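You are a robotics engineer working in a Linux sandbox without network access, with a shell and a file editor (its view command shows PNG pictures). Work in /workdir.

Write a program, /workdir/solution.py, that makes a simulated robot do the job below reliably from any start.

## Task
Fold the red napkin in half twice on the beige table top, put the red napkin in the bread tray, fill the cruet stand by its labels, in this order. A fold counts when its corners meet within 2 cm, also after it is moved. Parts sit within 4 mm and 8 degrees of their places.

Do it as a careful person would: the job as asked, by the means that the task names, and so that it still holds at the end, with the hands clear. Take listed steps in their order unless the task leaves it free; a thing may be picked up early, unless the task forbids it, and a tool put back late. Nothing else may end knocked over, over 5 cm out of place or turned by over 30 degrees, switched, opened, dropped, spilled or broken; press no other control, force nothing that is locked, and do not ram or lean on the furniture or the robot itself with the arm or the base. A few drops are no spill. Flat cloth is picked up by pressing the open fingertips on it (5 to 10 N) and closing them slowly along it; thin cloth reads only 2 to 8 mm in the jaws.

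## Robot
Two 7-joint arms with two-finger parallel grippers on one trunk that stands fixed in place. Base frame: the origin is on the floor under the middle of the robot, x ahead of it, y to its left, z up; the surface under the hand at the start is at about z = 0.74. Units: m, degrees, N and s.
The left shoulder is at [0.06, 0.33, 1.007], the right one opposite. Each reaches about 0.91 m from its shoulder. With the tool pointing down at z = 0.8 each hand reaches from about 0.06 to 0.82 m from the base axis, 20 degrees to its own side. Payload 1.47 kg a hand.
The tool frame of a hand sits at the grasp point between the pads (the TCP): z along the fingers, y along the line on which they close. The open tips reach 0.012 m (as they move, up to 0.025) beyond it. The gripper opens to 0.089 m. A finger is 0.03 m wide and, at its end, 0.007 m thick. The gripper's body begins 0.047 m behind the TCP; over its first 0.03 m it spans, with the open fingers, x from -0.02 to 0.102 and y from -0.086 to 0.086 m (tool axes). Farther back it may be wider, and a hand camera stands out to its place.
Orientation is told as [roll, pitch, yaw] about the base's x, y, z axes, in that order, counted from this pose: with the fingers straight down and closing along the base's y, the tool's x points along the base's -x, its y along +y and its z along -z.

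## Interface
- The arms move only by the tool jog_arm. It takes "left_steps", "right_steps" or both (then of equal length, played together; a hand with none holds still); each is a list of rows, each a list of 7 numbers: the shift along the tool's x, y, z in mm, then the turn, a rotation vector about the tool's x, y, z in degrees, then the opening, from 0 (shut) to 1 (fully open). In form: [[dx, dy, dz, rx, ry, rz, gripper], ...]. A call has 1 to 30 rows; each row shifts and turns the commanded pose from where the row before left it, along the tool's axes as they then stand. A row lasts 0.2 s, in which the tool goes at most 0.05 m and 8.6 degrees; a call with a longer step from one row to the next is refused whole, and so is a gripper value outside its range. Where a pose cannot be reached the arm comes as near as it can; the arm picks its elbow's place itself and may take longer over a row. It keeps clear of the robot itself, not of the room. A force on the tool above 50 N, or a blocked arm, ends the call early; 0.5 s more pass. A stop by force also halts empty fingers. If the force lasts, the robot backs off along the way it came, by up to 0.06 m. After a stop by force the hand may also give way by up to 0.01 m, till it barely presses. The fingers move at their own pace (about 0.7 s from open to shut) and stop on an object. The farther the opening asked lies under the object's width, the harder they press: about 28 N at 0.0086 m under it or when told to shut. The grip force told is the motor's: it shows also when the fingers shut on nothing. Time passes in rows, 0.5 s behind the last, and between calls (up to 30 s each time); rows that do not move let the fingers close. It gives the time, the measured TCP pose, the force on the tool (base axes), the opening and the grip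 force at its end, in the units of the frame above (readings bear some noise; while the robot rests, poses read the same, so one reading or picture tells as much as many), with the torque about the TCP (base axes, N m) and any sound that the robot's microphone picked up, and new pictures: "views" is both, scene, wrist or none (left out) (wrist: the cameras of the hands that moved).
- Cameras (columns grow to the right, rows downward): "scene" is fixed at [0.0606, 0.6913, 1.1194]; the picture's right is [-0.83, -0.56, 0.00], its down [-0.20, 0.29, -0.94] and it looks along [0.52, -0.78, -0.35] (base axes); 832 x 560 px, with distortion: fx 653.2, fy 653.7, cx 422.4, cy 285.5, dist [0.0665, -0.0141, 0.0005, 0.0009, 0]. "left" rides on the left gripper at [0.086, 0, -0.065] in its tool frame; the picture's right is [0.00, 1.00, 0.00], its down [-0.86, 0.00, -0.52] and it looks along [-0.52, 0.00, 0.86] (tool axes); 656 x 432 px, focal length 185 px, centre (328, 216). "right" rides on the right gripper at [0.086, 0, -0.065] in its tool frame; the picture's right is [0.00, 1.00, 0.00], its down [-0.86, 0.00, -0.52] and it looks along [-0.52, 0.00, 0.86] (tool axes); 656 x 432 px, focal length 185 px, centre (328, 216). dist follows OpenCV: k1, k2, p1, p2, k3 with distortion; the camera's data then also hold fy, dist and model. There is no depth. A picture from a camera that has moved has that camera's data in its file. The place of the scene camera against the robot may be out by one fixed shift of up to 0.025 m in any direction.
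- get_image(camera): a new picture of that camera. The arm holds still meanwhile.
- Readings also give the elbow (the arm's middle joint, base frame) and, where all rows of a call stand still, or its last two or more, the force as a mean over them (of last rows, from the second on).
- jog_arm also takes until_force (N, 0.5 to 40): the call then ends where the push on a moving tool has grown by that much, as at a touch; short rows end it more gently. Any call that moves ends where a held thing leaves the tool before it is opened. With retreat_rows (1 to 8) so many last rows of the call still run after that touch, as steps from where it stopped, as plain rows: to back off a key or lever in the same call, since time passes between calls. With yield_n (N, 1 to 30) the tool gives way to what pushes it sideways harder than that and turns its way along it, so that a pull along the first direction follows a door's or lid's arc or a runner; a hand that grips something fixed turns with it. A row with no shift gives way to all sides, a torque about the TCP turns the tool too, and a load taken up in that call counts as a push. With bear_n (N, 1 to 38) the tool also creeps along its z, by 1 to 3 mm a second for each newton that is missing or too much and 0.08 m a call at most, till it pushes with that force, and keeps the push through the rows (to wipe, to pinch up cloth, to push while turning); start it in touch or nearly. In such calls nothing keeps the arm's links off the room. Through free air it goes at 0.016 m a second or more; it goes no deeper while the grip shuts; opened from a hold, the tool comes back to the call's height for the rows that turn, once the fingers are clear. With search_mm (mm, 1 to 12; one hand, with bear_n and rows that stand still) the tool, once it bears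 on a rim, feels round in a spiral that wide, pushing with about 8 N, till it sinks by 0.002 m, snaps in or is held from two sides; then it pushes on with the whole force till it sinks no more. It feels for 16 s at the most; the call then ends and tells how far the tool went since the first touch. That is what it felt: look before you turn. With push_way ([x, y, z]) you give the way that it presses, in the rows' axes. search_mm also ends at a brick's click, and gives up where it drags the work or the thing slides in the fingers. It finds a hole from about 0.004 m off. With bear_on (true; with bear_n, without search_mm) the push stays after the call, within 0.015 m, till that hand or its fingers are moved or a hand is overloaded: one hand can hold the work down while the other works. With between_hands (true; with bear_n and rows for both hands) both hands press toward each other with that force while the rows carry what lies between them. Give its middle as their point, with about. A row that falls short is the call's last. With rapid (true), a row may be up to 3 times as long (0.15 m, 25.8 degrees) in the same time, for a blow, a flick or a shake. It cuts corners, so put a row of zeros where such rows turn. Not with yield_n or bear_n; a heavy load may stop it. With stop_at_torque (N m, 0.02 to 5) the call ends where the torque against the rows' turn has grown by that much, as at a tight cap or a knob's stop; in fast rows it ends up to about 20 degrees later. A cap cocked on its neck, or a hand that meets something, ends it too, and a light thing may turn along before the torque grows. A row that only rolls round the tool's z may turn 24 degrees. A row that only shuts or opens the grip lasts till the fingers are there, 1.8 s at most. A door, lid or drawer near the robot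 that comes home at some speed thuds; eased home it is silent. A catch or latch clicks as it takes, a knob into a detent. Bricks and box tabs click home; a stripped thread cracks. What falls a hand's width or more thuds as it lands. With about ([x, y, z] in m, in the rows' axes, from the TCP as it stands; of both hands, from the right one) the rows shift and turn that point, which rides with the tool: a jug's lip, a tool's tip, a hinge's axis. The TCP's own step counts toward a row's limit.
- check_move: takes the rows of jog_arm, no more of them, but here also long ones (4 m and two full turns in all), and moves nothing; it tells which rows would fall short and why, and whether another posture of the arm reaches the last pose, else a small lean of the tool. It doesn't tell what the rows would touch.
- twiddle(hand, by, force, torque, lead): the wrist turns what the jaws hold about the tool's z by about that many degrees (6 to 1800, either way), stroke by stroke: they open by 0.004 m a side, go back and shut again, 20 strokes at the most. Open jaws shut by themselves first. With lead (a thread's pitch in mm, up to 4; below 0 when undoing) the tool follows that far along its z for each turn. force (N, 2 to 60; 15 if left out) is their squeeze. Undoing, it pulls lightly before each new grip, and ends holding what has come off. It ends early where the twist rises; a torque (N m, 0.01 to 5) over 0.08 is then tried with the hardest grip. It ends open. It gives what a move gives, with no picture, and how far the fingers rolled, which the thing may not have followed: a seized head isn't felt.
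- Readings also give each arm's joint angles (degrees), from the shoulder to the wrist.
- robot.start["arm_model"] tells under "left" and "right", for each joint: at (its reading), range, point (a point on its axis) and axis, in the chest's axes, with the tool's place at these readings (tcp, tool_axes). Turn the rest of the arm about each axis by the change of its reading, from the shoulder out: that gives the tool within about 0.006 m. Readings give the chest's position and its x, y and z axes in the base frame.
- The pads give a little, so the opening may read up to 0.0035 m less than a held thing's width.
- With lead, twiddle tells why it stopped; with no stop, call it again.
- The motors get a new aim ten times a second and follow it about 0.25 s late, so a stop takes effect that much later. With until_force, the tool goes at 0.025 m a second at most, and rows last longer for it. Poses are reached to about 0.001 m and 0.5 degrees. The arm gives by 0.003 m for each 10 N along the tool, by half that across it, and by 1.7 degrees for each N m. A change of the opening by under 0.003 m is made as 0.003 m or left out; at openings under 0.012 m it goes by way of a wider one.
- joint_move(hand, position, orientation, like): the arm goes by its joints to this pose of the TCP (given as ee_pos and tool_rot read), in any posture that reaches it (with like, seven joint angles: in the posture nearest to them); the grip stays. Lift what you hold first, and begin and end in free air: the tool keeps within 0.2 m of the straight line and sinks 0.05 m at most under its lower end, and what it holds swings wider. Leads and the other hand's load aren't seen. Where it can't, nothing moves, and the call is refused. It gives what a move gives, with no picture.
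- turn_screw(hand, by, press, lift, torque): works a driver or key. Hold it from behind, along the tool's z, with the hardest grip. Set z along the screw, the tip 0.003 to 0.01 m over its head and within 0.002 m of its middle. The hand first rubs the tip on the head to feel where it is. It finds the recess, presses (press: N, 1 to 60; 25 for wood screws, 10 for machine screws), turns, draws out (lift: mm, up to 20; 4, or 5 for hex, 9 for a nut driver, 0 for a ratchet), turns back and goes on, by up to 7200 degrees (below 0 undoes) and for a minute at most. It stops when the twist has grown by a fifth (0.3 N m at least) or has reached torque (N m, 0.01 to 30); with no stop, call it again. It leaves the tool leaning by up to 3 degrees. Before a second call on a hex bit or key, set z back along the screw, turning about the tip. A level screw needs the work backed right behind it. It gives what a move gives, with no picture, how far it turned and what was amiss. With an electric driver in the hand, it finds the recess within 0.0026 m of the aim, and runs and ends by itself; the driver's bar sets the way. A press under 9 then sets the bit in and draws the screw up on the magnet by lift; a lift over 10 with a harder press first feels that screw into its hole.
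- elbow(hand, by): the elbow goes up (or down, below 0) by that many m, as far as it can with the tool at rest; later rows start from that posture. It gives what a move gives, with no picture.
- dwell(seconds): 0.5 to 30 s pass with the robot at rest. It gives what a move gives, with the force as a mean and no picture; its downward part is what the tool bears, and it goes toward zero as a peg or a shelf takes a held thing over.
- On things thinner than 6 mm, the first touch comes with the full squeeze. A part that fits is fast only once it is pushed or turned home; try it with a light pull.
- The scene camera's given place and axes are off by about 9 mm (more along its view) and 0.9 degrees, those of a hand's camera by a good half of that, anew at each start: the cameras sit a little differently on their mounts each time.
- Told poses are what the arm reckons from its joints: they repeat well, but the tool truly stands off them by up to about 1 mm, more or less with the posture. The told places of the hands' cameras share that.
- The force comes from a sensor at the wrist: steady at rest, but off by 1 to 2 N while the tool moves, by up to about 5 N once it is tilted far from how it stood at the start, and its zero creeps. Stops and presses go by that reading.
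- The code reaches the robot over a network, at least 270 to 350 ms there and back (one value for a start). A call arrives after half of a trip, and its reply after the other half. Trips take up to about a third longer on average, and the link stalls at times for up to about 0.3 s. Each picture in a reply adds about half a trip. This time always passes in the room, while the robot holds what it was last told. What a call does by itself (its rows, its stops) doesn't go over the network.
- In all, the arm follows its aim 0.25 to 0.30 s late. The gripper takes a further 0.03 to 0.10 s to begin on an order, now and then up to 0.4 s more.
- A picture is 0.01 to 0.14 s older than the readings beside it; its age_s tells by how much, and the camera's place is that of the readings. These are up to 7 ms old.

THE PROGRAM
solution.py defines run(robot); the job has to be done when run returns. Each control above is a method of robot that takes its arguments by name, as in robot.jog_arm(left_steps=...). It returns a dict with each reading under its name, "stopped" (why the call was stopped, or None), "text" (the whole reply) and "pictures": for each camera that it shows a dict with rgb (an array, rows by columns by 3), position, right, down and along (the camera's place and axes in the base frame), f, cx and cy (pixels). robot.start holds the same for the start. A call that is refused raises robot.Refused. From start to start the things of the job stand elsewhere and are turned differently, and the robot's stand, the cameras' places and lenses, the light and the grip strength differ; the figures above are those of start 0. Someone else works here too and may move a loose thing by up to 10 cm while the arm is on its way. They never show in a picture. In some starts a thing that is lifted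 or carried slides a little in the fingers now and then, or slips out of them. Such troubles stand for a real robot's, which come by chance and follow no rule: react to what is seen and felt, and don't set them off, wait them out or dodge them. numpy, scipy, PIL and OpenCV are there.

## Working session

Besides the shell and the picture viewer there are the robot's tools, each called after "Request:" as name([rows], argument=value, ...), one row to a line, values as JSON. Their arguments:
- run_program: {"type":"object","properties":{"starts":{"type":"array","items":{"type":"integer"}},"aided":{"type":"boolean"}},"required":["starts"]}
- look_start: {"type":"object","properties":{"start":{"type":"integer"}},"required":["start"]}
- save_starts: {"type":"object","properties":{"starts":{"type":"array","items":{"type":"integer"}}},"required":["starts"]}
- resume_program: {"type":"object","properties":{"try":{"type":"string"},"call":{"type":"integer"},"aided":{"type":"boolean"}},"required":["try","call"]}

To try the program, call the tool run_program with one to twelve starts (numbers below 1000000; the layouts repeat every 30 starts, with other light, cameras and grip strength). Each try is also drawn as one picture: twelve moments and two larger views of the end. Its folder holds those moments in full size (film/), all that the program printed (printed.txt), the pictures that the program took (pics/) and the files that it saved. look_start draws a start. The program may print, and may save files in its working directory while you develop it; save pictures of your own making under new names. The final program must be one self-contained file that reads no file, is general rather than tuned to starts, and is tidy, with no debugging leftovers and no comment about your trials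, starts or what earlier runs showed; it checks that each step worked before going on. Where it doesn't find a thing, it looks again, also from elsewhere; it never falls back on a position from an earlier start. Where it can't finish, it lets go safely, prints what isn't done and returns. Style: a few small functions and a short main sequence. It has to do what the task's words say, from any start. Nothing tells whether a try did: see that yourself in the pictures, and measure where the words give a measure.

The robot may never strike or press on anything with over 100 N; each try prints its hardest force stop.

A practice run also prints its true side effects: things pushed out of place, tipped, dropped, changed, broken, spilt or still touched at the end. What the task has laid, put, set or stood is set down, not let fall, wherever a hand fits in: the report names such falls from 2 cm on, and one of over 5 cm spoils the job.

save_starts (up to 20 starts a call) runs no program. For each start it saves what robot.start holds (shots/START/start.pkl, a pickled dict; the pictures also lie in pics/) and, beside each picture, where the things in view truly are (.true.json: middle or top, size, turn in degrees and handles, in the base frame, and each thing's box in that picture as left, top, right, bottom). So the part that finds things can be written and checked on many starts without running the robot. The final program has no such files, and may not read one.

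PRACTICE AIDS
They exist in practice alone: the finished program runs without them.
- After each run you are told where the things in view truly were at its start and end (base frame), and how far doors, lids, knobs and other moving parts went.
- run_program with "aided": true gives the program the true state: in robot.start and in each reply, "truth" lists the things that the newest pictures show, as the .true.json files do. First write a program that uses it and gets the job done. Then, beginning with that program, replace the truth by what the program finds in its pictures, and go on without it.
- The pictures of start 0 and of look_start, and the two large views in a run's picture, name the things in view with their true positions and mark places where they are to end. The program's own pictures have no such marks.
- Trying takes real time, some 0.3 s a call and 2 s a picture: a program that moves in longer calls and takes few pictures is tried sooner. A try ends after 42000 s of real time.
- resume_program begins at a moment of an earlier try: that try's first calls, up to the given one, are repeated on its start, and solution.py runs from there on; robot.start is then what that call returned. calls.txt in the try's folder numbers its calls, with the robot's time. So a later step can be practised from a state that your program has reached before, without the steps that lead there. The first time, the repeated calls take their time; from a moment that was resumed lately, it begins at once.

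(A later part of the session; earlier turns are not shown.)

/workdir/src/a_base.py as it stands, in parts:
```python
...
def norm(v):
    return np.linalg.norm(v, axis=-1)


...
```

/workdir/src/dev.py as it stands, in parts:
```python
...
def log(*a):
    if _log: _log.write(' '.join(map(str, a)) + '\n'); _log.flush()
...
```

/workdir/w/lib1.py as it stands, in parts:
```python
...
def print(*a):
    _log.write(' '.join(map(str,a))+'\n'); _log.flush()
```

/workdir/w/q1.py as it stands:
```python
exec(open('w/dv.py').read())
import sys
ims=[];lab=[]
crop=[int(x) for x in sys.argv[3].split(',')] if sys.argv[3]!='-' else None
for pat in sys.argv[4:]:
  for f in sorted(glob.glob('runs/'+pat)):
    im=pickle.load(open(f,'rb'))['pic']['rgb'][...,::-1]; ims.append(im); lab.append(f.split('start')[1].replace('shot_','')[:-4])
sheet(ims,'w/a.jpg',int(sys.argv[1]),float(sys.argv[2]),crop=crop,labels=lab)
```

```bash
cd /workdir; python3 w/q1.py 3 1.0 - '031*/shot_*overA.pkl'; cat w/sheet.py
```

```text
import cv2,sys,numpy as np
def sheet(paths,out,cols,scale=1.0,crop=None,labels=None):
    ims=[]
    for i,p in enumerate(paths):
        im=cv2.imread(p) if isinstance(p,str) else p
        if crop: im=im[crop[1]:crop[3],crop[0]:crop[2]]
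        im=cv2.resize(im,None,fx=scale,fy=scale,interpolation=cv2.INTER_AREA if scale<1 else cv2.INTER_CUBIC)
        im=im.copy()
        if labels: cv2.putText(im,str(labels[i]),(4,16),0,0.55,(255,255,0),2)
        ims.append(im)
    h=max(i.shape[0] for i in ims); w=max(i.shape[1] for i in ims)
    rows=(len(ims)+cols-1)//cols
    S=np.zeros((rows*h,cols*w,3),np.uint8)
    for k,im in enumerate(ims):
        S[k//cols*h:k//cols*h+im.shape[0],k%cols*w:k%cols*w+im.shape[1]]=im
    cv2.imwrite(out,S)
```

View /workdir/w/a.jpg

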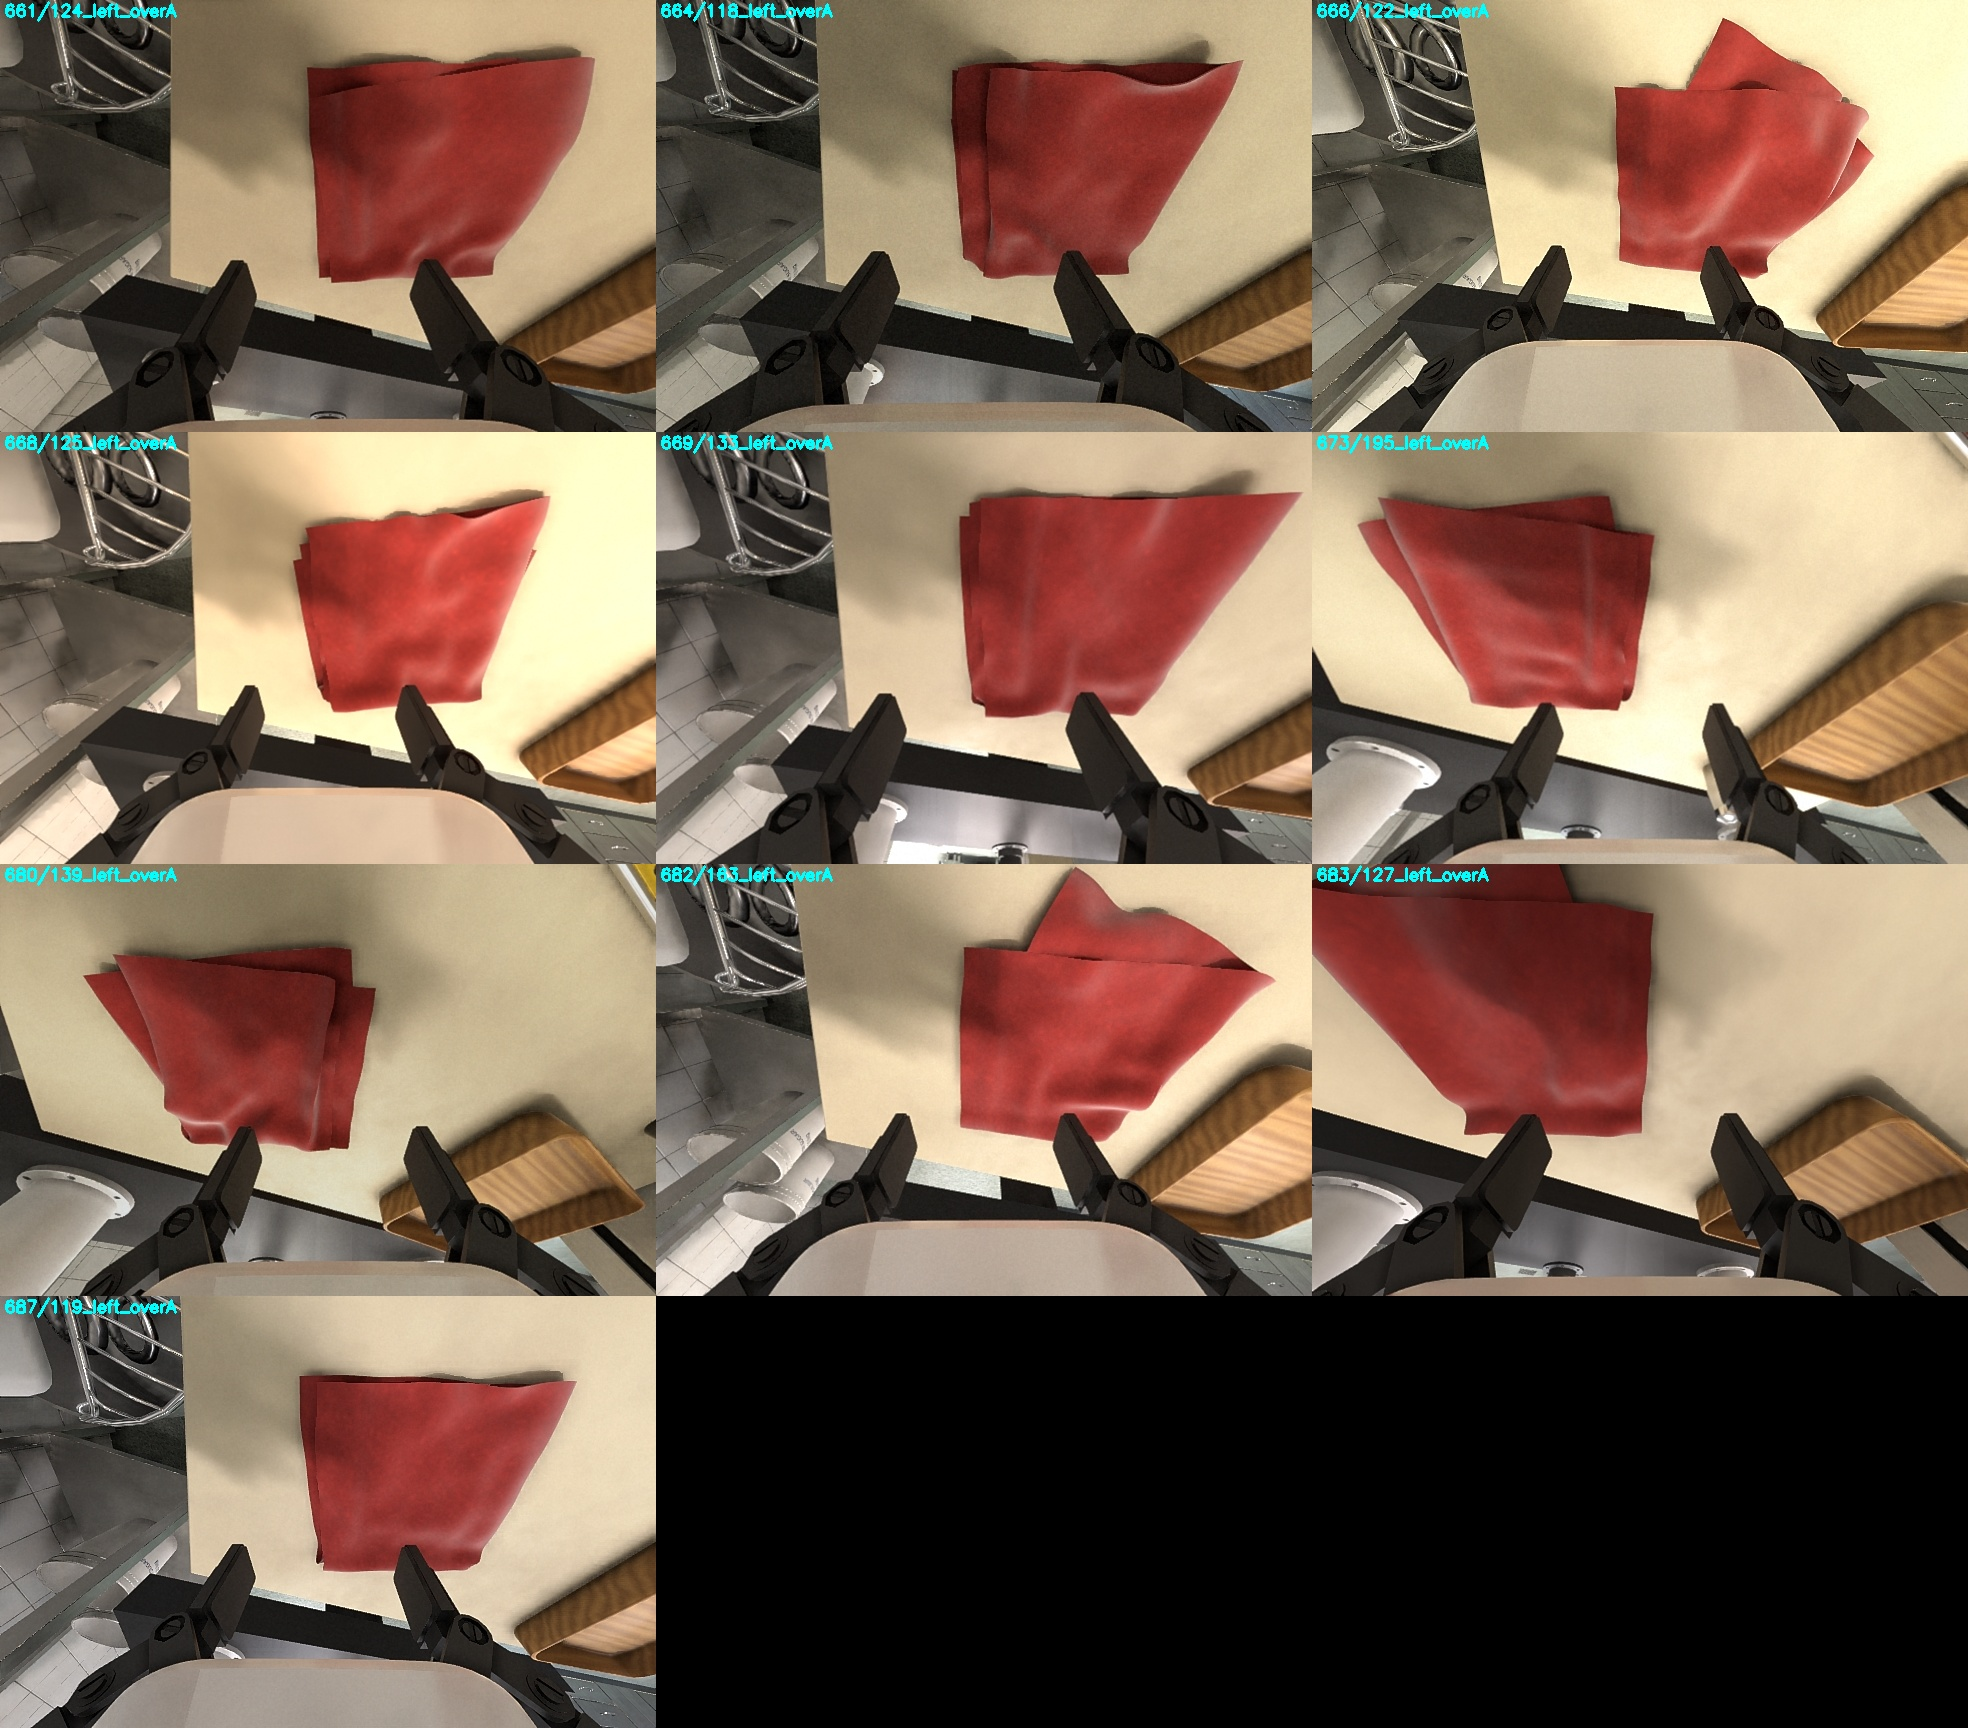

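```bash
cd /workdir; ls runs | sed 's/_start.*//' | uniq -c | tr '\n' ' '; echo; python3 w/g1.py '02[4-8]*' | grep -v "^   \(half\|lineup\|hang\|unironed\|laid0\)" | cut -c1-110 | awk '/^0/{n=0} {n++; if(n<=6) print}' | head -150
```

```text
      1 003       6 004       1 005      10 006      12 007       4 008       6 009       1 010       1 011       6 012       1 013       1 014       2 015       1 016       1 017       6 018       1 019       1 020       1 021       1 022       1 023       1 024       6 025       6 026      12 027      12 028      12 029      12 030      12 031 
025_start135
   -: near[-0 14 ] far[  8 -20 ]
   pinched: near[11 2 ] far[  9 -20 ]
   laid(44): fT[-24 -11 0 ] nB[ 5 -1 2 ] nT[18 1 3 ]
   -(28): fT[-24 -15 0 ] nB[-13 -4 1 ] nT[-12 -3 3 ]
   pinched(18): fT[ -8 -15 -3 ] nB[-1 -6 6 ] nT[-2 -3 10 ]
025_start38
   -: near[ -0 -44 ] far[-4 -3 ]
   pinched: near[  2 -43 ] far[-7 -2 ]
   laid(59): fT[-12 0 16 ] nB[43 7 -2 ] nT[ 29 -16 -2 ]
   -(32): fT[-12 3 6 ] nB[17 13 -1 ] nT[ 11 -14 -1 ]
   pinched(27): fT[ -1 8 -12 ] nB[  1 4 -16 ] nT[ -0 -17 -21 ]
025_start45
   -: near[ 0 50 ] far[-3 -3 ]
   pinched: near[11 42 ] far[-2 -3 ]
   laid(74): fT[59 -9 0 ] nB[ 62 -41 3 ] nT[70 2 5 ]
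   -(62): fT[ 52 -26 -1 ] nB[ 36 -49 10 ] nT[ 58 -14 0 ]
   pinched(47): fT[ 20 -23 -19 ] nB[  9 -44 -12 ] nT[ 31 -15 -18 ]
025_start79
   -: near[-4 14 ] far[  5 -18 ]
   pinched: near[28 7 ] far[  6 -17 ]
   -: near[-3 9 ] far[  6 -17 ]
   pinched: near[9 4 ] far[  6 -17 ]
   laid(77): fT[-75 -14 1 ] nB[-17 -7 2 ] nT[-29 -6 2 ]
025_start8
   -: near[ 11 -38 ] far[  7 -25 ]
   pinched: near[ 13 -38 ] far[-10 -10 ]
   laid(162): fT[75 62 -4 ] nB[136 89 -6 ] nT[ 83 103 -6 ]
   -(166): fT[93 67 7 ] nB[141 87 -5 ] nT[ 88 103 -5 ]
   pinched(128): fT[85 53 23 ] nB[91 76 14 ] nT[86 95 8 ]
025_start98
   -: near[-5 6 ] far[  0 -13 ]
   pinched: near[-0 1 ] far[  3 -12 ]
   laid: near[-95 -72 ] far[-69 48 ]
   -: near[-97 -79 ] far[-78 33 ]
   pinched(154): fT[-12 21 4 ] nB[118 99 0 ] nT[13 23 1 ]
026_start128
   -: near[-5 9 ] far[-0 12 ]
   pinched: near[-2 5 ] far[-4 6 ]
   laid(77): fT[-28 -43 0 ] nB[-32 14 0 ] nT[-34 -62 0 ]
   -(79): fT[-32 -42 0 ] nB[-34 19 0 ] nT[-39 -59 0 ]
   stack0(79): fT[-32 -42 0 ] nB[-34 19 0 ] nT[-39 -59 0 ]
026_start139
   -: near[4 6 ] far[ 7 10 ]
   pinched: near[7 4 ] far[1 9 ]
   laid(193): fT[ -53 -186 5 ] nB[-126 -34 0 ] nT[ -40 -180 0 ]
   -(196): fT[ -56 -188 4 ] nB[-130 -35 0 ] nT[ -43 -183 0 ]
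   stack0(196): fT[ -56 -188 4 ] nB[-130 -35 0 ] nT[ -43 -183 0 ]
026_start158
   -: near[-15 -34 ] far[ -9 -29 ]
   pinched: near[  7 -47 ] far[ -4 -31 ]
   laid(102): fT[  4 -49 0 ] nB[-15 52 0 ] nT[-25 1 0 ]
   -(103): fT[ 12 -46 0 ] nB[-18 52 0 ] nT[-27 1 0 ]
   stack0(103): fT[ 12 -46 0 ] nB[-18 52 0 ] nT[-27 1 0 ]
026_start165
   -: near[  5 -18 ] far[ 5 10 ]
   pinched: near[  4 -18 ] far[ 9 15 ]
   -: near[  4 -18 ] far[ 9 15 ]
   pinched: near[  3 -18 ] far[ 9 20 ]
   laid(90): fT[37 70 9 ] nB[-11 -7 0 ] nT[30 70 1 ]
026_start169
   -: near[-5 -2 ] far[ 8 -1 ]
   pinched: near[-5 -4 ] far[-2 -1 ]
   laid(200): fT[  5 -56 -4 ] nB[-47 135 -5 ] nT[  7 -57 -5 ]
   -: near[  52 -195 ] far[  1 -60 ]
   stack0: near[  52 -195 ] far[  1 -60 ]
026_start195
   -: near[ 6 -4 ] far[  1 -14 ]
   pinched: near[ 6 -4 ] far[ -3 -11 ]
   -: near[ 6 -4 ] far[ -2 -10 ]
   pinched: near[10 -2 ] far[-4 -7 ]
   laid(76): fT[-27 52 0 ] nB[  8 -15 0 ] nT[-48 33 0 ]
027_start248
   -: near[-3 2 ] far[  2 -18 ]
   pinched: near[ 0 -2 ] far[  8 -12 ]
   -: near[ 0 -2 ] far[  7 -12 ]
   pinched: near[ 4 -4 ] far[14 -5 ]
   laid(50): fT[20 2 -5 ] nB[ 8 4 -7 ] nT[-25 -18 -6 ]
027_start255
   -: near[-20 -25 ] far[1 1 ]
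   pinched: near[-21 -25 ] far[-11 -11 ]
   -: near[-21 -24 ] far[-12 -12 ]
   pinched: near[-26 -21 ] far[-16 -15 ]
   laid(51): fT[-16 -20 0 ] nB[-51 -2 2 ] nT[-7 -1 0 ]
027_start259
   -: near[-1 13 ] far[1 4 ]
   pinched: near[-1 12 ] far[-8 -0 ]
   -: near[ 0 11 ] far[-7 -1 ]
   pinched: near[9 7 ] far[-14 -5 ]
   laid(40): fT[-14 -7 0 ] nB[-15 11 0 ] nT[-40 0 0 ]
027_start285
   -: near[ 1 -0 ] far[  2 -12 ]
   pinched: near[0 0 ] far[ 10 -25 ]
   -: near[-1 0 ] far[ 11 -24 ]
   pinched: near[-1 1 ] far[ 26 -34 ]
   laid(58): fT[ 32 -39 0 ] nB[-15 -50 0 ] nT[-26 -28 0 ]
027_start308
   -: near[ 5 -2 ] far[-13 -2 ]
   pinched: near[ 9 -3 ] far[-5 11 ]
   laid(27): fT[-6 10 -5 ] nB[  6 4 -12 ] nT[-18 16 -12 ]
   -(37): fT[-18 -16 -3 ] nB[-14 -15 -4 ] nT[-37 -0 -4 ]
   slid(35): fT[  9 -21 -3 ] nB[  9 -18 -4 ] nT[-13 -32 -4 ]
027_start315
   -: near[4 7 ] far[-5 -7 ]
   pinched: near[-8 7 ] far[-6 -6 ]
   laid(45): fT[-12 20 0 ] nB[26 -4 2 ] nT[24 7 11 ]
   -(43): fT[-13 20 0 ] nB[24 -3 1 ] nT[15 5 9 ]
   slid(38): fT[23 3 0 ] nB[ -8 -20 1 ] nT[  3 -14 12 ]
027_start319
   -: near[-7 14 ] far[-7 12 ]
   pinched: near[9 0 ] far[-7 11 ]
   laid(89): fT[-1 4 5 ] nB[-79 40 3 ] nT[-61 28 9 ]
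   -(89): fT[-1 3 4 ] nB[-78 44 5 ] nT[-58 35 16 ]
   slid(88): fT[3 1 5 ] nB[54 70 6 ] nT[41 49 19 ]
027_start338
   -: near[  2 -22 ] far[  5 -16 ]
   pinched: near[ 15 -27 ] far[  4 -17 ]
   laid(71): fT[ 50 -20 0 ] nB[-1 30 1 ] nT[14 -7 0 ]
   -(81): fT[54 -9 0 ] nB[-16 32 0 ] nT[ -4 -10 0 ]
   slid(80): fT[-39 -39 0 ] nB[35 -8 0 ] nT[-7 10 0 ]
027_start345
   -: near[ -0 -49 ] far[ 2 -5 ]
   pinched: near[ -6 -45 ] far[ 2 -4 ]
   laid(61): fT[25 10 0 ] nB[34 -6 3 ] nT[ 29 -51 3 ]
   -(62): fT[23 23 1 ] nB[50 5 1 ] nT[ 37 -37 1 ]
   slid(61): fT[  3 -32 1 ] nB[ -5 -25 0 ] nT[-53 -9 1 ]
027_start349
   -: near[-6 -6 ] far[  9 -32 ]
   pinched: near[-4 -1 ] far[ 18 -29 ]
   laid(49): fT[ -9 -31 2 ] nB[ 24 -38 1 ] nT[-5 2 0 ]
   -(52): fT[-37 -37 1 ] nB[ -9 -36 0 ] nT[-48 -8 0 ]
   slid(49): fT[ 25 -40 1 ] nB[ 33 -23 0 ] nT[ -6 -48 0 ]
028_start368
   -: near[-1 -6 ] far[4 3 ]
   pinched: near[ -3 -10 ] far[1 6 ]
   laid(28): fT[0 9 0 ] nB[-22 9 0 ] nT[ -4 -11 0 ]
   -(28): fT[1 8 0 ] nB[-22 8 0 ] nT[ -3 -12 0 ]
028_start375
   -: near[ 0 -2 ] far[-0 4 ]
   pinched: near[ 0 -2 ] far[-0 8 ]
   laid(14): fT[-1 12 -1 ] nB[-1 2 -1 ] nT[-12 6 -1 ]
   -(15): fT[-2 14 0 ] nB[-1 2 -1 ] nT[-13 5 -1 ]
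028_start379
   -: near[4 5 ] far[ 0 -9 ]
   pinched: near[-11 -6 ] far[  7 -21 ]
   laid(94): fT[ 23 -53 12 ] nB[-26 27 3 ] nT[ -4 -24 1 ]
   -(94): fT[ 21 -53 11 ] nB[-29 26 3 ] nT[ -8 -25 3 ]
028_start398
   -: near[ 5 -4 ] far[ -0 -10 ]
   pinched: near[ 5 -4 ] far[ -6 -13 ]
```

```bash
cd /workdir; sed -n '/def second_fold/,/^def put_in/p' w/f_cloth_drape.py | head -70; sed -n '/def fold/,/^def put_in/p' w/f_cloth_drape.py | head -80
```

```text
def fold(rig, scene, ends, layers, goal_line):
    """Lift the napkin by an edge, lay its lower half down, and set the held corners on the free ones.

    The edge's ends are given anticlockwise. Returns the way that this edge then faces, or None if the pinch failed.
    """
    opening, _, margin, _ = PINCHES[layers]
    outward, taken = -left_of(unit(ends[1] - ends[0])), margin + opening - 0.003
    poses, line, holds = edge_pinch(rig, ends, layers, goal_line)
    if not pinch(rig, poses, layers, outward):
        return None
    side = np.sign(heading(line - 90) @ outward)
    way, swing = side * heading(goal_line - 90), SIDE / 2 - taken
    crease, upright = scene.table + FOLD_AT - SIDE / 4 * way, PINCH_Z + swing
    taut = widened(holds, 0.004)
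    hoist(rig, taut, (line, goal_line), crease + (SIDE / 2 + 0.045) * way, upright + SIDE / 2 + 0.02)
    halfway = crease + 0.55 * swing * way
    carry(rig, taut, [(crease + (SIDE / 2 - 0.005) * way, upright + SIDE / 2 - 0.015, goal_line, 4),
                      (crease - 0.012 * way, upright - 0.005, goal_line, 8),
                      (halfway, PINCH_Z + 0.7 * swing, goal_line, 5)])
    rig.robot.tag = 'half'
    targets = free_corners(rig, halfway, way)
    log('targets', targets.round(3).tolist(), 'span', round(norm(targets[0] - targets[1]), 3), round(norm(ends[0] - ends[1]), 3)); nap('half')
    line = wrap(bearing(targets[0] - targets[1]), goal_line)
    way = side * heading(line - 90)
    holds = widened(holds, min(norm(targets[0] - targets[1]) - norm(ends[0] - ends[1]), 0.004))
    end = targets.mean(0) - taken * way
    carry(rig, holds, [(end - 0.012 * way, PINCH_Z + 0.03, line, 4), (end, PINCH_Z + 0.004, line, 3)])
    peek(rig, 'laid', *holds)
    let_go(rig, holds, layers, way)
    return way


def short_end(rig, scene, napkin):
    """The end of the doubled napkin that the hands take more easily."""
    def strain(ends):
        poses = edge_pinch(rig, ends, 2, FOLD_LINE + 90)[0]
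        if not all(room_to_pinch(scene, pose, PINCHES[2][0]) for pose in poses.values()):
            return np.inf
        return sum(norm(pose[4:]) for pose in poses.values()) + 100 * (not hands_apart(poses))

    return min(napkin.corners()[[[1, 2], [3, 0]]], key=strain)


def put_in_tray(rig, scene, napkin, hem_way, open_way):
```

```bash
cd /workdir; python3 w/g1.py '029*' '030*' | awk '/^0/{name=$1} /taken|slid|tray|^   -\(/{print name, $0}' | cut -c1-120 | awk '{k=$1} /slid/{print prev; p=1} p&&/slid|taken|tray/{print} {prev=$0}' | head -60; grep -h -A1 "taken left" runs/0{29,30,31}*/log.txt | grep -o "taken left.*" | awk '{print $NF}' | tr '\n' ' '; ls runs/031_start669/*.pkl | sed 's/.*shot_//' | tr '\n' ' '
```

```text
030_start635    -(136): fT[ 62 44 -20 ] nB[-60 -11 -2 ] nT[-4 40 2 ]
030_start635    slid(150): fT[ 5 88 -1 ] nB[-12 -61 -2 ] nT[-38 9 -1 ]
030_start635    taken(149): fT[ 2 85 -1 ] nB[-12 -63 -2 ] nT[-43 6 -1 ]
030_start635    tray(185): fT[-69 69 1 ] nB[  9 -97 -6 ] nT[-44 -97 -7 ]
030_start639    -(31): fT[ 2 11 2 ] nB[-2 5 -8 ] nT[ -5 5 -27 ]
030_start639    slid(25): fT[-9 -1 7 ] nB[ 7 1 -3 ] nT[-11 -10 -16 ]
030_start639    taken(24): fT[-8 -1 6 ] nB[ 8 -0 -3 ] nT[-12 -13 -10 ]
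030_start639    tray(23): fT[-7 -1 6 ] nB[ 6 -1 1 ] nT[-11 -15 -5 ]
0.0029 0.006 0.0039 0.002 002_left_cal.pkl 003_left_cal.pkl 005_right_cal.pkl 008_left_survey5.pkl 009_right_survey5.pkl 011_left_survey5.pkl 012_right_survey5.pkl 014_left_survey5.pkl 015_right_survey5.pkl 019_left_herbs-low.pkl 027_left_herbs-done.pkl 031_right_vinegar-low.pkl 039_right_vinegar-done.pkl 043_left_look0.pkl 044_right_look0.pkl 050_scene_hang.pkl 057_left_look1.pkl 058_right_look1.pkl 065_scene_hang.pkl 070_left_look2.pkl 071_right_look2.pkl 076_scene_hang.pkl 081_left_look3.pkl 082_right_look3.pkl 087_scene_hang.pkl 090_left_half.pkl 091_right_half.pkl 093_left_laid0.02.pkl 094_right_laid0.02.pkl 096_left_laid0.01.pkl 097_right_laid0.01.pkl 099_left_laid.pkl 100_right_laid.pkl 103_left_unironed.pkl 104_right_unironed.pkl 109_left_lookF1.pkl 110_right_lookF1.pkl 112_left_hover.pkl 116_left_pinched.pkl 118_left_mid.pkl 119_right_mid.pkl 120_scene_mid.pkl 122_scene_hang.pkl 124_left_lay.pkl 125_right_lay.pkl 129_left_lookF2.pkl 130_right_lookF2.pkl 133_left_overA.pkl 135_left_overB.pkl 141_left_slid.pkl 145_left_taken.pkl 147_scene_hang.pkl 149_left_laid.pkl 153_left_trayA.pkl 155_left_tray.pkl 156_scene_tray.pkl 161_scene_hang.pkl 168_left_look0.pkl 169_right_look0.pkl 176_scene_hang.pkl 181_left_look1.pkl 182_right_look1.pkl 187_left_survey183.pkl 188_right_survey183.pkl 190_left_survey183.pkl 191_right_survey183.pkl 193_left_survey183.pkl 194_right_survey183.pkl 197_left_stand.pkl 200_left_salt-low.pkl 208_left_salt-done.pkl 211_right_stand.pkl 214_right_pepper-low.pkl 230_right_pepper-done.pkl 233_left_stand.pkl 236_left_herbs-low.pkl 250_left_herbs-done.pkl 253_right_stand.pkl 256_right_oil-low.pkl 264_right_oil-done.pkl 266_right_stand.pkl 269_right_vinegar-low.pkl 277_right_vinegar-done.pkl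 281_left_survey277.pkl 282_right_survey277.pkl 284_left_survey277.pkl 285_right_survey277.pkl 287_left_survey277.pkl 288_right_survey277.pkl 
```

```bash
cd /workdir; python3 w/q1.py 4 0.75 - '031_start669/shot_09[0-9]_[lr]*.pkl' '031_start669/shot_1[01][0-9]_[lr]*.pkl' '031_start669/shot_12[45]_[lr]*.pkl' '031_start669/shot_14[59]_[lr]*.pkl'
```

```text
(no output)
```

View /workdir/w/a.jpg

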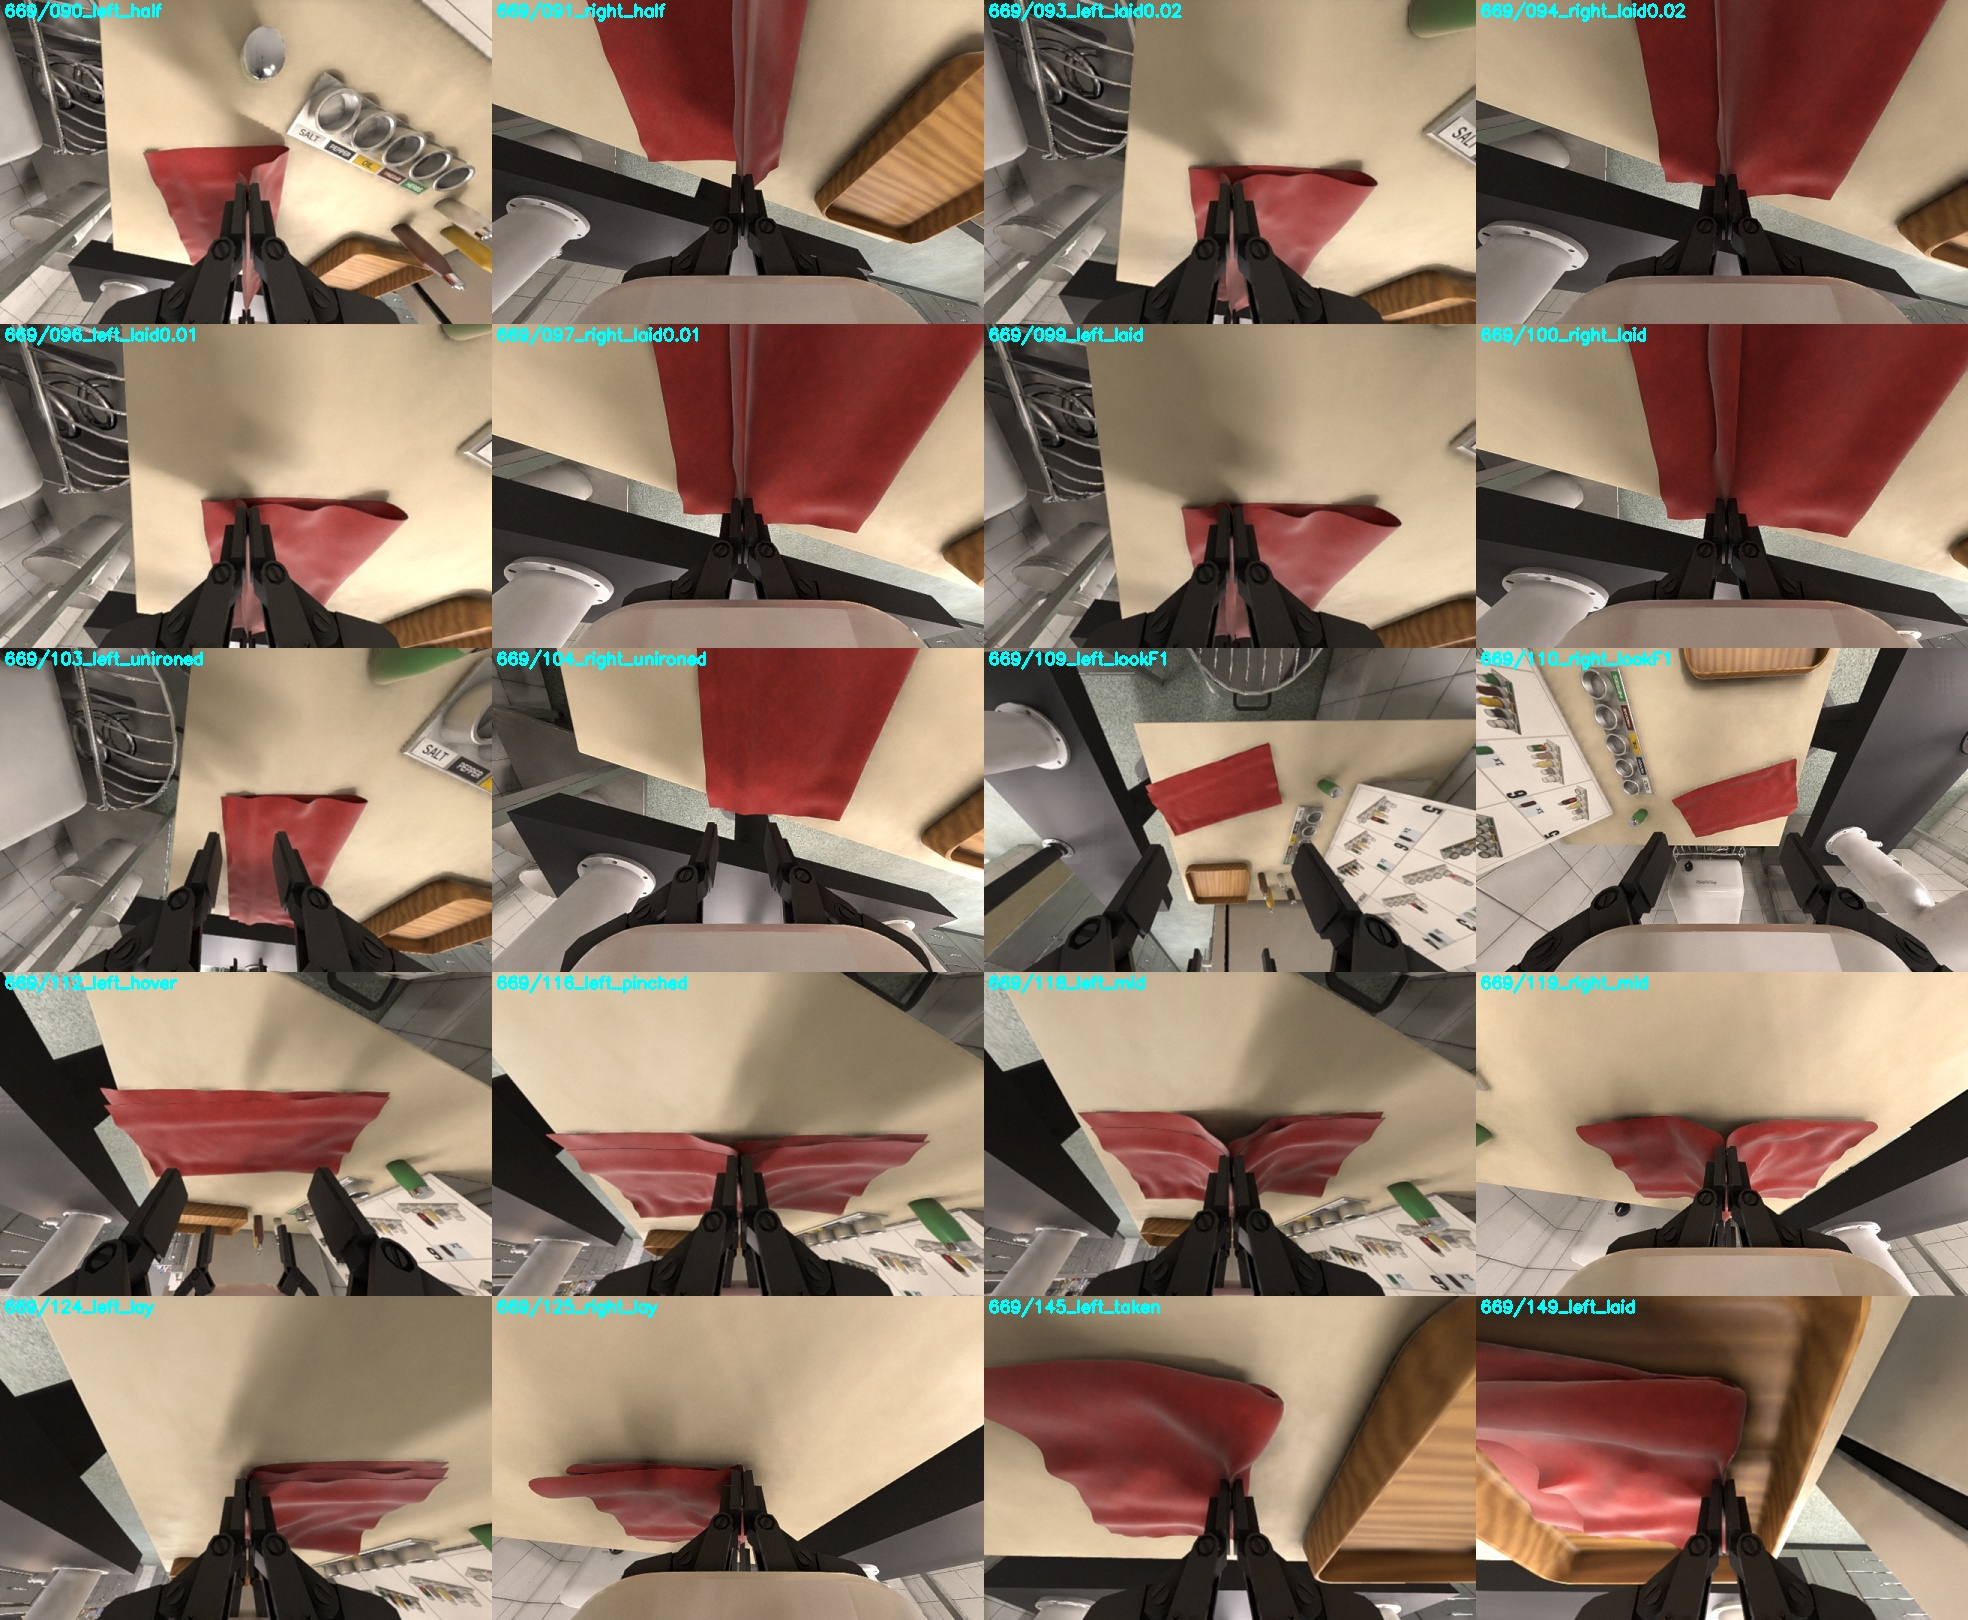

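```bash
cd /workdir; cat > w/mc.py <<'E'
import numpy as np
r=np.random.default_rng(0)
def P(b=(5,5),n=(6.5,5),f=(4,4),mn=(-7.5,-2),mf=(-7.5,-4),N=40000):
    nB=r.normal(0,b,(N,2)); fB=0*nB; nT=nB+r.normal(mn,n,(N,2)); fT=r.normal(mf,f,(N,2))
    c=np.stack([nB,fB,nT,fT],1); d=np.linalg.norm(c[:,None]-c[:,:,None],axis=-1).max((1,2))
    vis=np.stack([nB,fB,fT],1); dv=np.linalg.norm(vis[:,None]-vis[:,:,None],axis=-1).max((1,2))+r.normal(0,2,N)
    return [round(x,2) for x in ((d<=19.5).mean(),(dv<13).mean(),(d[dv<13]<=19.5).mean())]
print('base',P()); print('b3',P(b=(3,3))); print('n4',P(n=(4,4))); print('all tight',P((3,3),(4,4),(3,3)));print('loose',P((6,6),(8,8),(5,6)))
print('margin 8',P(mn=(-7.5,-8),mf=(-7.5,-8)))
print('shift more',P(mn=(-5,-2),mf=(-10,-4)))
E
python3 w/mc.py; sed -n 1,200p runs/031_start662/log.txt | cut -c1-220 | head -40
```

```text
base [np.float64(0.78), np.float64(0.58), np.float64(0.85)]
b3 [np.float64(0.87), np.float64(0.68), np.float64(0.9)]
n4 [np.float64(0.86), np.float64(0.57), np.float64(0.94)]
all tight [np.float64(0.97), np.float64(0.74), np.float64(0.98)]
loose [np.float64(0.56), np.float64(0.44), np.float64(0.71)]
margin 8 [np.float64(0.64), np.float64(0.41), np.float64(0.74)]
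shift more [np.float64(0.75), np.float64(0.43), np.float64(0.9)]
TABLE [0.61  0.053] 0.78 [0.61, 0.05, 0.74]
  cruet oil [ 0.68  -0.169  0.74 ] 1.63
  cruet herbs [0.696 0.287 0.74 ] 1.59
  cruet pepper [ 0.608 -0.089  0.74 ] 1.46
  cruet vinegar [ 0.732 -0.105  0.74 ] 1.23
  cruet salt [ 0.608 -0.257  0.74 ] 1.19
SCENE [0.672 0.082 0.1  ] 0.67 [ 0.399 -0.091 -2.25 ] 0.69 [0, 1, 2, 3, 4]
  cmp salt:3 pepper:3 oil:2 vinegar:1 herbs:3 []
ROOM t 26.3
REFUSED joint_move it found no way there; nothing moved
REFUSED joint_move it found no way there; nothing moved
REFUSED joint_move it found no way there; nothing moved
REFUSED joint_move it found no way there; nothing moved
REFUSED joint_move it found no way there; nothing moved
REFUSED joint_move it found no way there; nothing moved
SHORT [('right', array([  0.533,  -0.037,   1.046, -90.798,  -0.39 ,   0.706]), array([  0.532,  -0.017,   1.063, -90.5  ,  -0.299,   0.103,   0.089]))]
REFUSED joint_move it found no way there; nothing moved
REFUSED joint_move it found no way there; nothing moved
REFUSED joint_move it found no way there; nothing moved
SHORT [('right', array([  0.533,  -0.036,   1.046, -90.797,  -0.389,   0.805]), array([  0.533,  -0.007,   1.076, -90.798,  -0.39 ,   0.706,   0.089]))]
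Traceback (most recent call last):
  File "solution.py", line 1493, in run
    sc=make_room(rig,survey(rig)); log('ROOM t',rig.reading['time']); gather(rig,sc.spread)
                                                                      ~~~~~~^^^^^^^^^^^^^^^
  File "solution.py", line 691, in gather
    rig.travel_both(lookouts(rig, middle))
    ~~~~~~~~~~~~~~~^^^^^^^^^^^^^^^^^^^^^^^
  File "solution.py", line 368, in travel_both
    self.travel(hand, poses[hand])
    ~~~~~~~~~~~^^^^^^^^^^^^^^^^^^^
  File "solution.py", line 364, in travel
    self.go_to(hand, joints[np.where(reached, room + 1e-4 * swings, -1).argmax()])
    ~~~~~~~~~~^^^^^^^^^^^^^^^^^^^^^^^^^^^^^^^^^^^^^^^^^^^^^^^^^^^^^^^^^^^^^^^^^^^^
  File "solution.py", line 357, in go_to
    raise Failed(f"the {hand} arm finds no way")
<run_path>.Failed: the right arm finds no way

SHORT [('left', array([ 0.544,  0.067,  0.984, 90.886, -0.664, -2.311]), array([ 0.547,  0.063,  1.   , 90.528,  0.74 , -4.493,  0.089])), ('right', array([  0.536,  -0.034,   1.017, -90.525,   0.928,   3.192]), array([ 
  cruet oil [ 0.68  -0.169  0.74 ] 1.64
  cruet herbs [0.696 0.287 0.74 ] 1.6
```

```bash
cd /workdir; tail -32 runs/031_start683/log.txt | cut -c1-200; head -30 runs/031_start662/calls.txt | cut -c1-260
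```

```text
  way [0.02 0.02 0.02 0.03 0.03 0.03 0.03 0.03 0.03 0.03 0.03 0.05 0.05 0.06]
  #261 t605.5 STOP stopped in row 12 (right hand): the force on the tool changed by as much as was asked; the
  down dz [0. 0.] 0.0048 0.0317
#264 t608.8 wall5671 vinegar-done left [ 0.28   0.42   1.1   19.9    0.034 -0.094] q [-21. -46.  -0. 132.  -0.  94.  -2.] F [0.1, -0.1, 0.1] w 0.089
#264 t608.8 wall5671 vinegar-done right [  0.667  -0.021   0.929 -78.2    -0.037  -0.314] q [ 40.  52. -29.  50.  22.  82.  96.] F [-0.2, 0.1, 0.2] w 0.089
  NAP vinegar-done [[0.57, 0.056, 0.741], [0.284, -0.032, 0.745], [0.288, 0.295, 0.744], [0.615, 0.294, 0.741]] top 0.761 mm [242 299 327 327 370 465]
  END True err [-0.3 -0.6] tilt 0 z [0.745, 0.84]
  cruet vinegar [ 0.669 -0.02   0.745] 1.4
  cruet herbs [ 0.668 -0.07   0.745] 1.11
  cruet oil [0.67  0.03  0.745] 1.06
  cruet salt [0.673 0.13  0.745] 0.81
  cruet pepper [ 0.637 -0.018  0.74 ] 0.61
SCENE [ 0.67   0.03  -1.475] 0.48 [ 0.385 -0.184  0.3  ] 0.7 [0, 1, 2, 3, 4]
  cmp salt:1 pepper:MISSING oil:2 vinegar:0 herbs:4 []
  cruet vinegar [ 0.669 -0.02   0.745] 1.29
  cruet herbs [ 0.667 -0.07   0.745] 1.05
  cruet oil [0.67  0.03  0.745] 0.94
  cruet salt [0.673 0.13  0.745] 0.79
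  cruet pepper [0.671 0.08  0.745] 0.61
SCENE [ 0.67  0.03 -1.55] 0.49 [ 0.385 -0.184  0.3  ] 0.69 [0, 1, 2, 3, 4]
  cmp salt:1 pepper:MISSING oil:2 vinegar:0 herbs:5 []
Traceback (most recent call last):
  File "solution.py", line 1500, in run
    rig.move({h:dict(opening=OPEN,z=1.0) for h in HANDS}); fill_stand(rig); log('FILLED t',rig.reading['time'])
                                                           ~~~~~~~~~~^^^^^
  File "solution.py", line 972, in fill_stand
    plan, spot = next_carry(rig, scene, relayed)
                 ~~~~~~~~~~^^^^^^^^^^^^^^^^^^^^^
  File "solution.py", line 962, in next_carry
    raise Failed("out of sight or reach: " + ", ".join(scene.waiting()))
<run_path>.Failed: out of sight or reach: pepper

1 6.1 s joint_move
2 6.5 s get_image
3 7.7 s get_image
4 15.0 s joint_move
5 15.3 s get_image
6 18.2 s joint_move
7 19.2 s jog_arm
8 19.6 s get_image
9 20.1 s get_image
10 22.8 s jog_arm
11 23.1 s get_image
12 23.6 s get_image
13 26.3 s jog_arm
14 26.6 s get_image
15 27.1 s get_image
16 37.9 s joint_move
17 39.5 s jog_arm
18 41.8 s jog_arm
19 43.9 s jog_arm
20 45.1 s jog_arm
21 46.8 s joint_move
22 48.3 s joint_move
23 50.2 s jog_arm
24 50.5 s get_image
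25 51.0 s get_image
26 53.7 s jog_arm
27 54.0 s get_image
28 54.5 s get_image
29 56.4 s jog_arm
30 56.8 s get_image
```

```bash
cd /workdir; cat > w/g6.py <<'E'
# F1 stages: bottom corners' shift (along, way), top-bottom, relative to table edge
import sys,glob,re,numpy as np,ast
np.set_printoptions(precision=0,suppress=True,linewidth=220)
for r in sorted(sum((glob.glob('runs/'+p) for p in sys.argv[1:]),[])):
    L=open(r+'/log.txt').read().split('\n'); T=None
    for i,l in enumerate(L):
        if l.startswith('TABLE'): T=np.array(ast.literal_eval(l[l.rindex('['):]))[:2]*1000
        if l.startswith('targets'):
            st=[];ov=[]
            for m in L[i+1:]:
                if m.startswith('targets'): st=[];break
                g=re.match(r'  NAP (\w*) ?(\[\[.*\]\])',m)
                if g: st.append((g.group(1),np.array(ast.literal_eval(g.group(2)))*1000))
                if 'overhang' in m: ov.append([round(1000*float(x)) for x in m.split()[1:3]])
                if g and g.group(1)=='': break
            if len(st)<3: continue
            c=st[0][1]; o=np.argsort(c[:,2]); B=sorted(o[:2],key=lambda k:c[k,0]); U=sorted(o[2:],key=lambda k:c[k,0])
            a=(c[B[1]]-c[B[0]])[:2]; a/=np.linalg.norm(a); w=np.array([-a[1],a[0]]); w*=np.sign(w@(c[B].mean(0)-c[U].mean(0))[:2]); A=np.array([a,w])
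            f=lambda v:'(%d,%d)'%tuple(np.round(A@v[:2]))
            print(r[-3:],'L' if w[1]>0 else 'R','nB',(c[B[0],:2]-T),'fB',(c[B[1],:2]-T),'len %.0f'%np.linalg.norm(c[B[0]]-c[B[1]]),'land',l[l.rindex('['):],'ov',ov)
            print('     B:',' '.join(n[:4]+f(s[B[0]]-c[B[0]])+f(s[B[1]]-c[B[1]]) for n,s in st[1:]))
            print('   T-B:',' '.join(n[:4]+f(s[U[0]]-s[B[0]])+f(s[U[1]]-s[B[1]]) for n,s in st[1:]))
E
python3 w/g6.py '031*' | sed 's/\. */ /g'
```

```text
661 L nB [-363 181 ] fB [-66 321 ] len 328 land [-0 002 -0 006] ov [[-2, 0], [2, 0]]
     B: line(0,0)(0,0) line(0,0)(0,1) laid(0,3)(0,1) (-6,10)(-4,5)
   T-B: line(-11,-37)(-3,-39) line(-9,-36)(-1,-38) laid(-9,-36)(-2,-29) (-6,-47)(-6,-5)
664 L nB [-357 182 ] fB [-57 299 ] len 322 land [-0 025 -0 007] ov [[2, -3], [1, 0]]
     B: line(-1,3)(0,0) line(-1,4)(0,0) laid(-1,4)(0,0) unir(-1,7)(3,3) (0,11)(1,23)
   T-B: line(2,-36)(9,-39) line(1,-36)(9,-36) laid(1,-33)(9,-36) unir(0,-10)(1,-38) (0,-9)(0,-18)
666 L nB [-385 182 ] fB [-86 312 ] len 326 land [-0 006  0 006] ov [[-4, 10], [-3, 6]]
     B: line(-6,23)(-6,-5) line(-6,29)(-5,-7) laid(-4,32)(-4,-9) (-3,43)(-2,0)
   T-B: line(6,-61)(4,-30) line(7,-56)(4,-30) laid(5,-54)(2,-28) (7,-39)(2,-8)
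668 L nB [-375 177 ] fB [-79 311 ] len 325 land [-0 009 -0 004] ov [[-2, 5], [-1, 1]]
     B: line(-3,19)(-4,-4) line(-3,20)(-4,-5) laid(-2,22)(-3,-5) unir(-4,30)(-4,3) (-4,39)(-2,8)
   T-B: line(-7,-53)(5,-38) line(-8,-48)(4,-39) laid(-8,-44)(4,-39) unir(-5,-23)(2,-8) (-6,-21)(-1,-3)
669 L nB [-381 175 ] fB [-85 315 ] len 327 land [-0 004 -0 005] ov [[-3, 14], [-3, 8]]
     B: line(-6,20)(-5,-5) line(-5,28)(-4,-9) laid(-2,35)(-4,-11) unir(-2,41)(-3,-2) (-1,46)(-1,6)
   T-B: line(-2,-56)(2,-29) line(-4,-48)(1,-28) laid(-4,-42)(1,-27) unir(-3,-20)(1,-7) (-5,-18)(0,-4)
673 R nB [-292 38 ] fB [ -3 177 ] len 321 land [0 002 0 001] ov [[-2, -4], [0, 1]]
     B: line(0,2)(0,1) line(0,3)(1,2) laid(0,4)(1,2) (-1,9)(4,11)
   T-B: line(-11,-41)(5,-33) line(-12,-42)(4,-34) laid(-11,-37)(3,-27) (-9,-13)(0,-9)
680 R nB [-305 45 ] fB [ -9 189 ] len 329 land [-0 01  -0 003] ov [[-2, 0], [0, 1]]
     B: line(-3,9)(-3,-1) line(-3,9)(-3,-1) laid(-3,10)(-3,-1) unir(-1,18)(-1,-3) (1,27)(2,3)
   T-B: line(-4,-41)(-20,-35) line(-3,-37)(-20,-35) laid(-3,-34)(-19,-36) unir(-3,-12)(-14,-19) (-3,-10)(-11,-20)
682 L nB [-376 172 ] fB [-83 302 ] len 321 land [-0 007  0 001] ov [[-3, 6], [-2, 4]]
     B: line(-5,16)(-4,-4) line(-4,21)(-4,-6) laid(-5,24)(-3,-9) unir(-7,31)(-2,2) (-5,38)(0,8)
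   T-B: line(-3,-49)(4,-29) line(-1,-45)(4,-31) laid(0,-40)(3,-29) unir(3,-16)(4,-7) (0,-13)(3,-3)
683 R nB [-310 40 ] fB [ -9 183 ] len 333 land [-0 011 -0 004] ov [[-2, 8], [-1, 5]]
     B: line(-5,14)(-3,-3) line(-2,20)(-3,-4) laid(-1,25)(-2,-7) (1,34)(-1,0)
   T-B: line(-8,-47)(-6,-31) line(-8,-41)(-6,-29) laid(-9,-37)(-6,-25) (-8,-19)(-6,-3)
687 L nB [-368 179 ] fB [-77 317 ] len 322 land [-0 009  0 005] ov [[-2, 7], [0, 2]]
     B: line(-6,18)(-4,-2) line(-6,18)(-4,-2) laid(-1,23)(-4,-2) unir(-3,30)(-3,7) (-3,39)(0,13)
   T-B: line(9,-44)(10,-36) line(11,-36)(10,-37) laid(1,-35)(8,-32) unir(3,-15)(9,-13) (2,-14)(7,-11)
```

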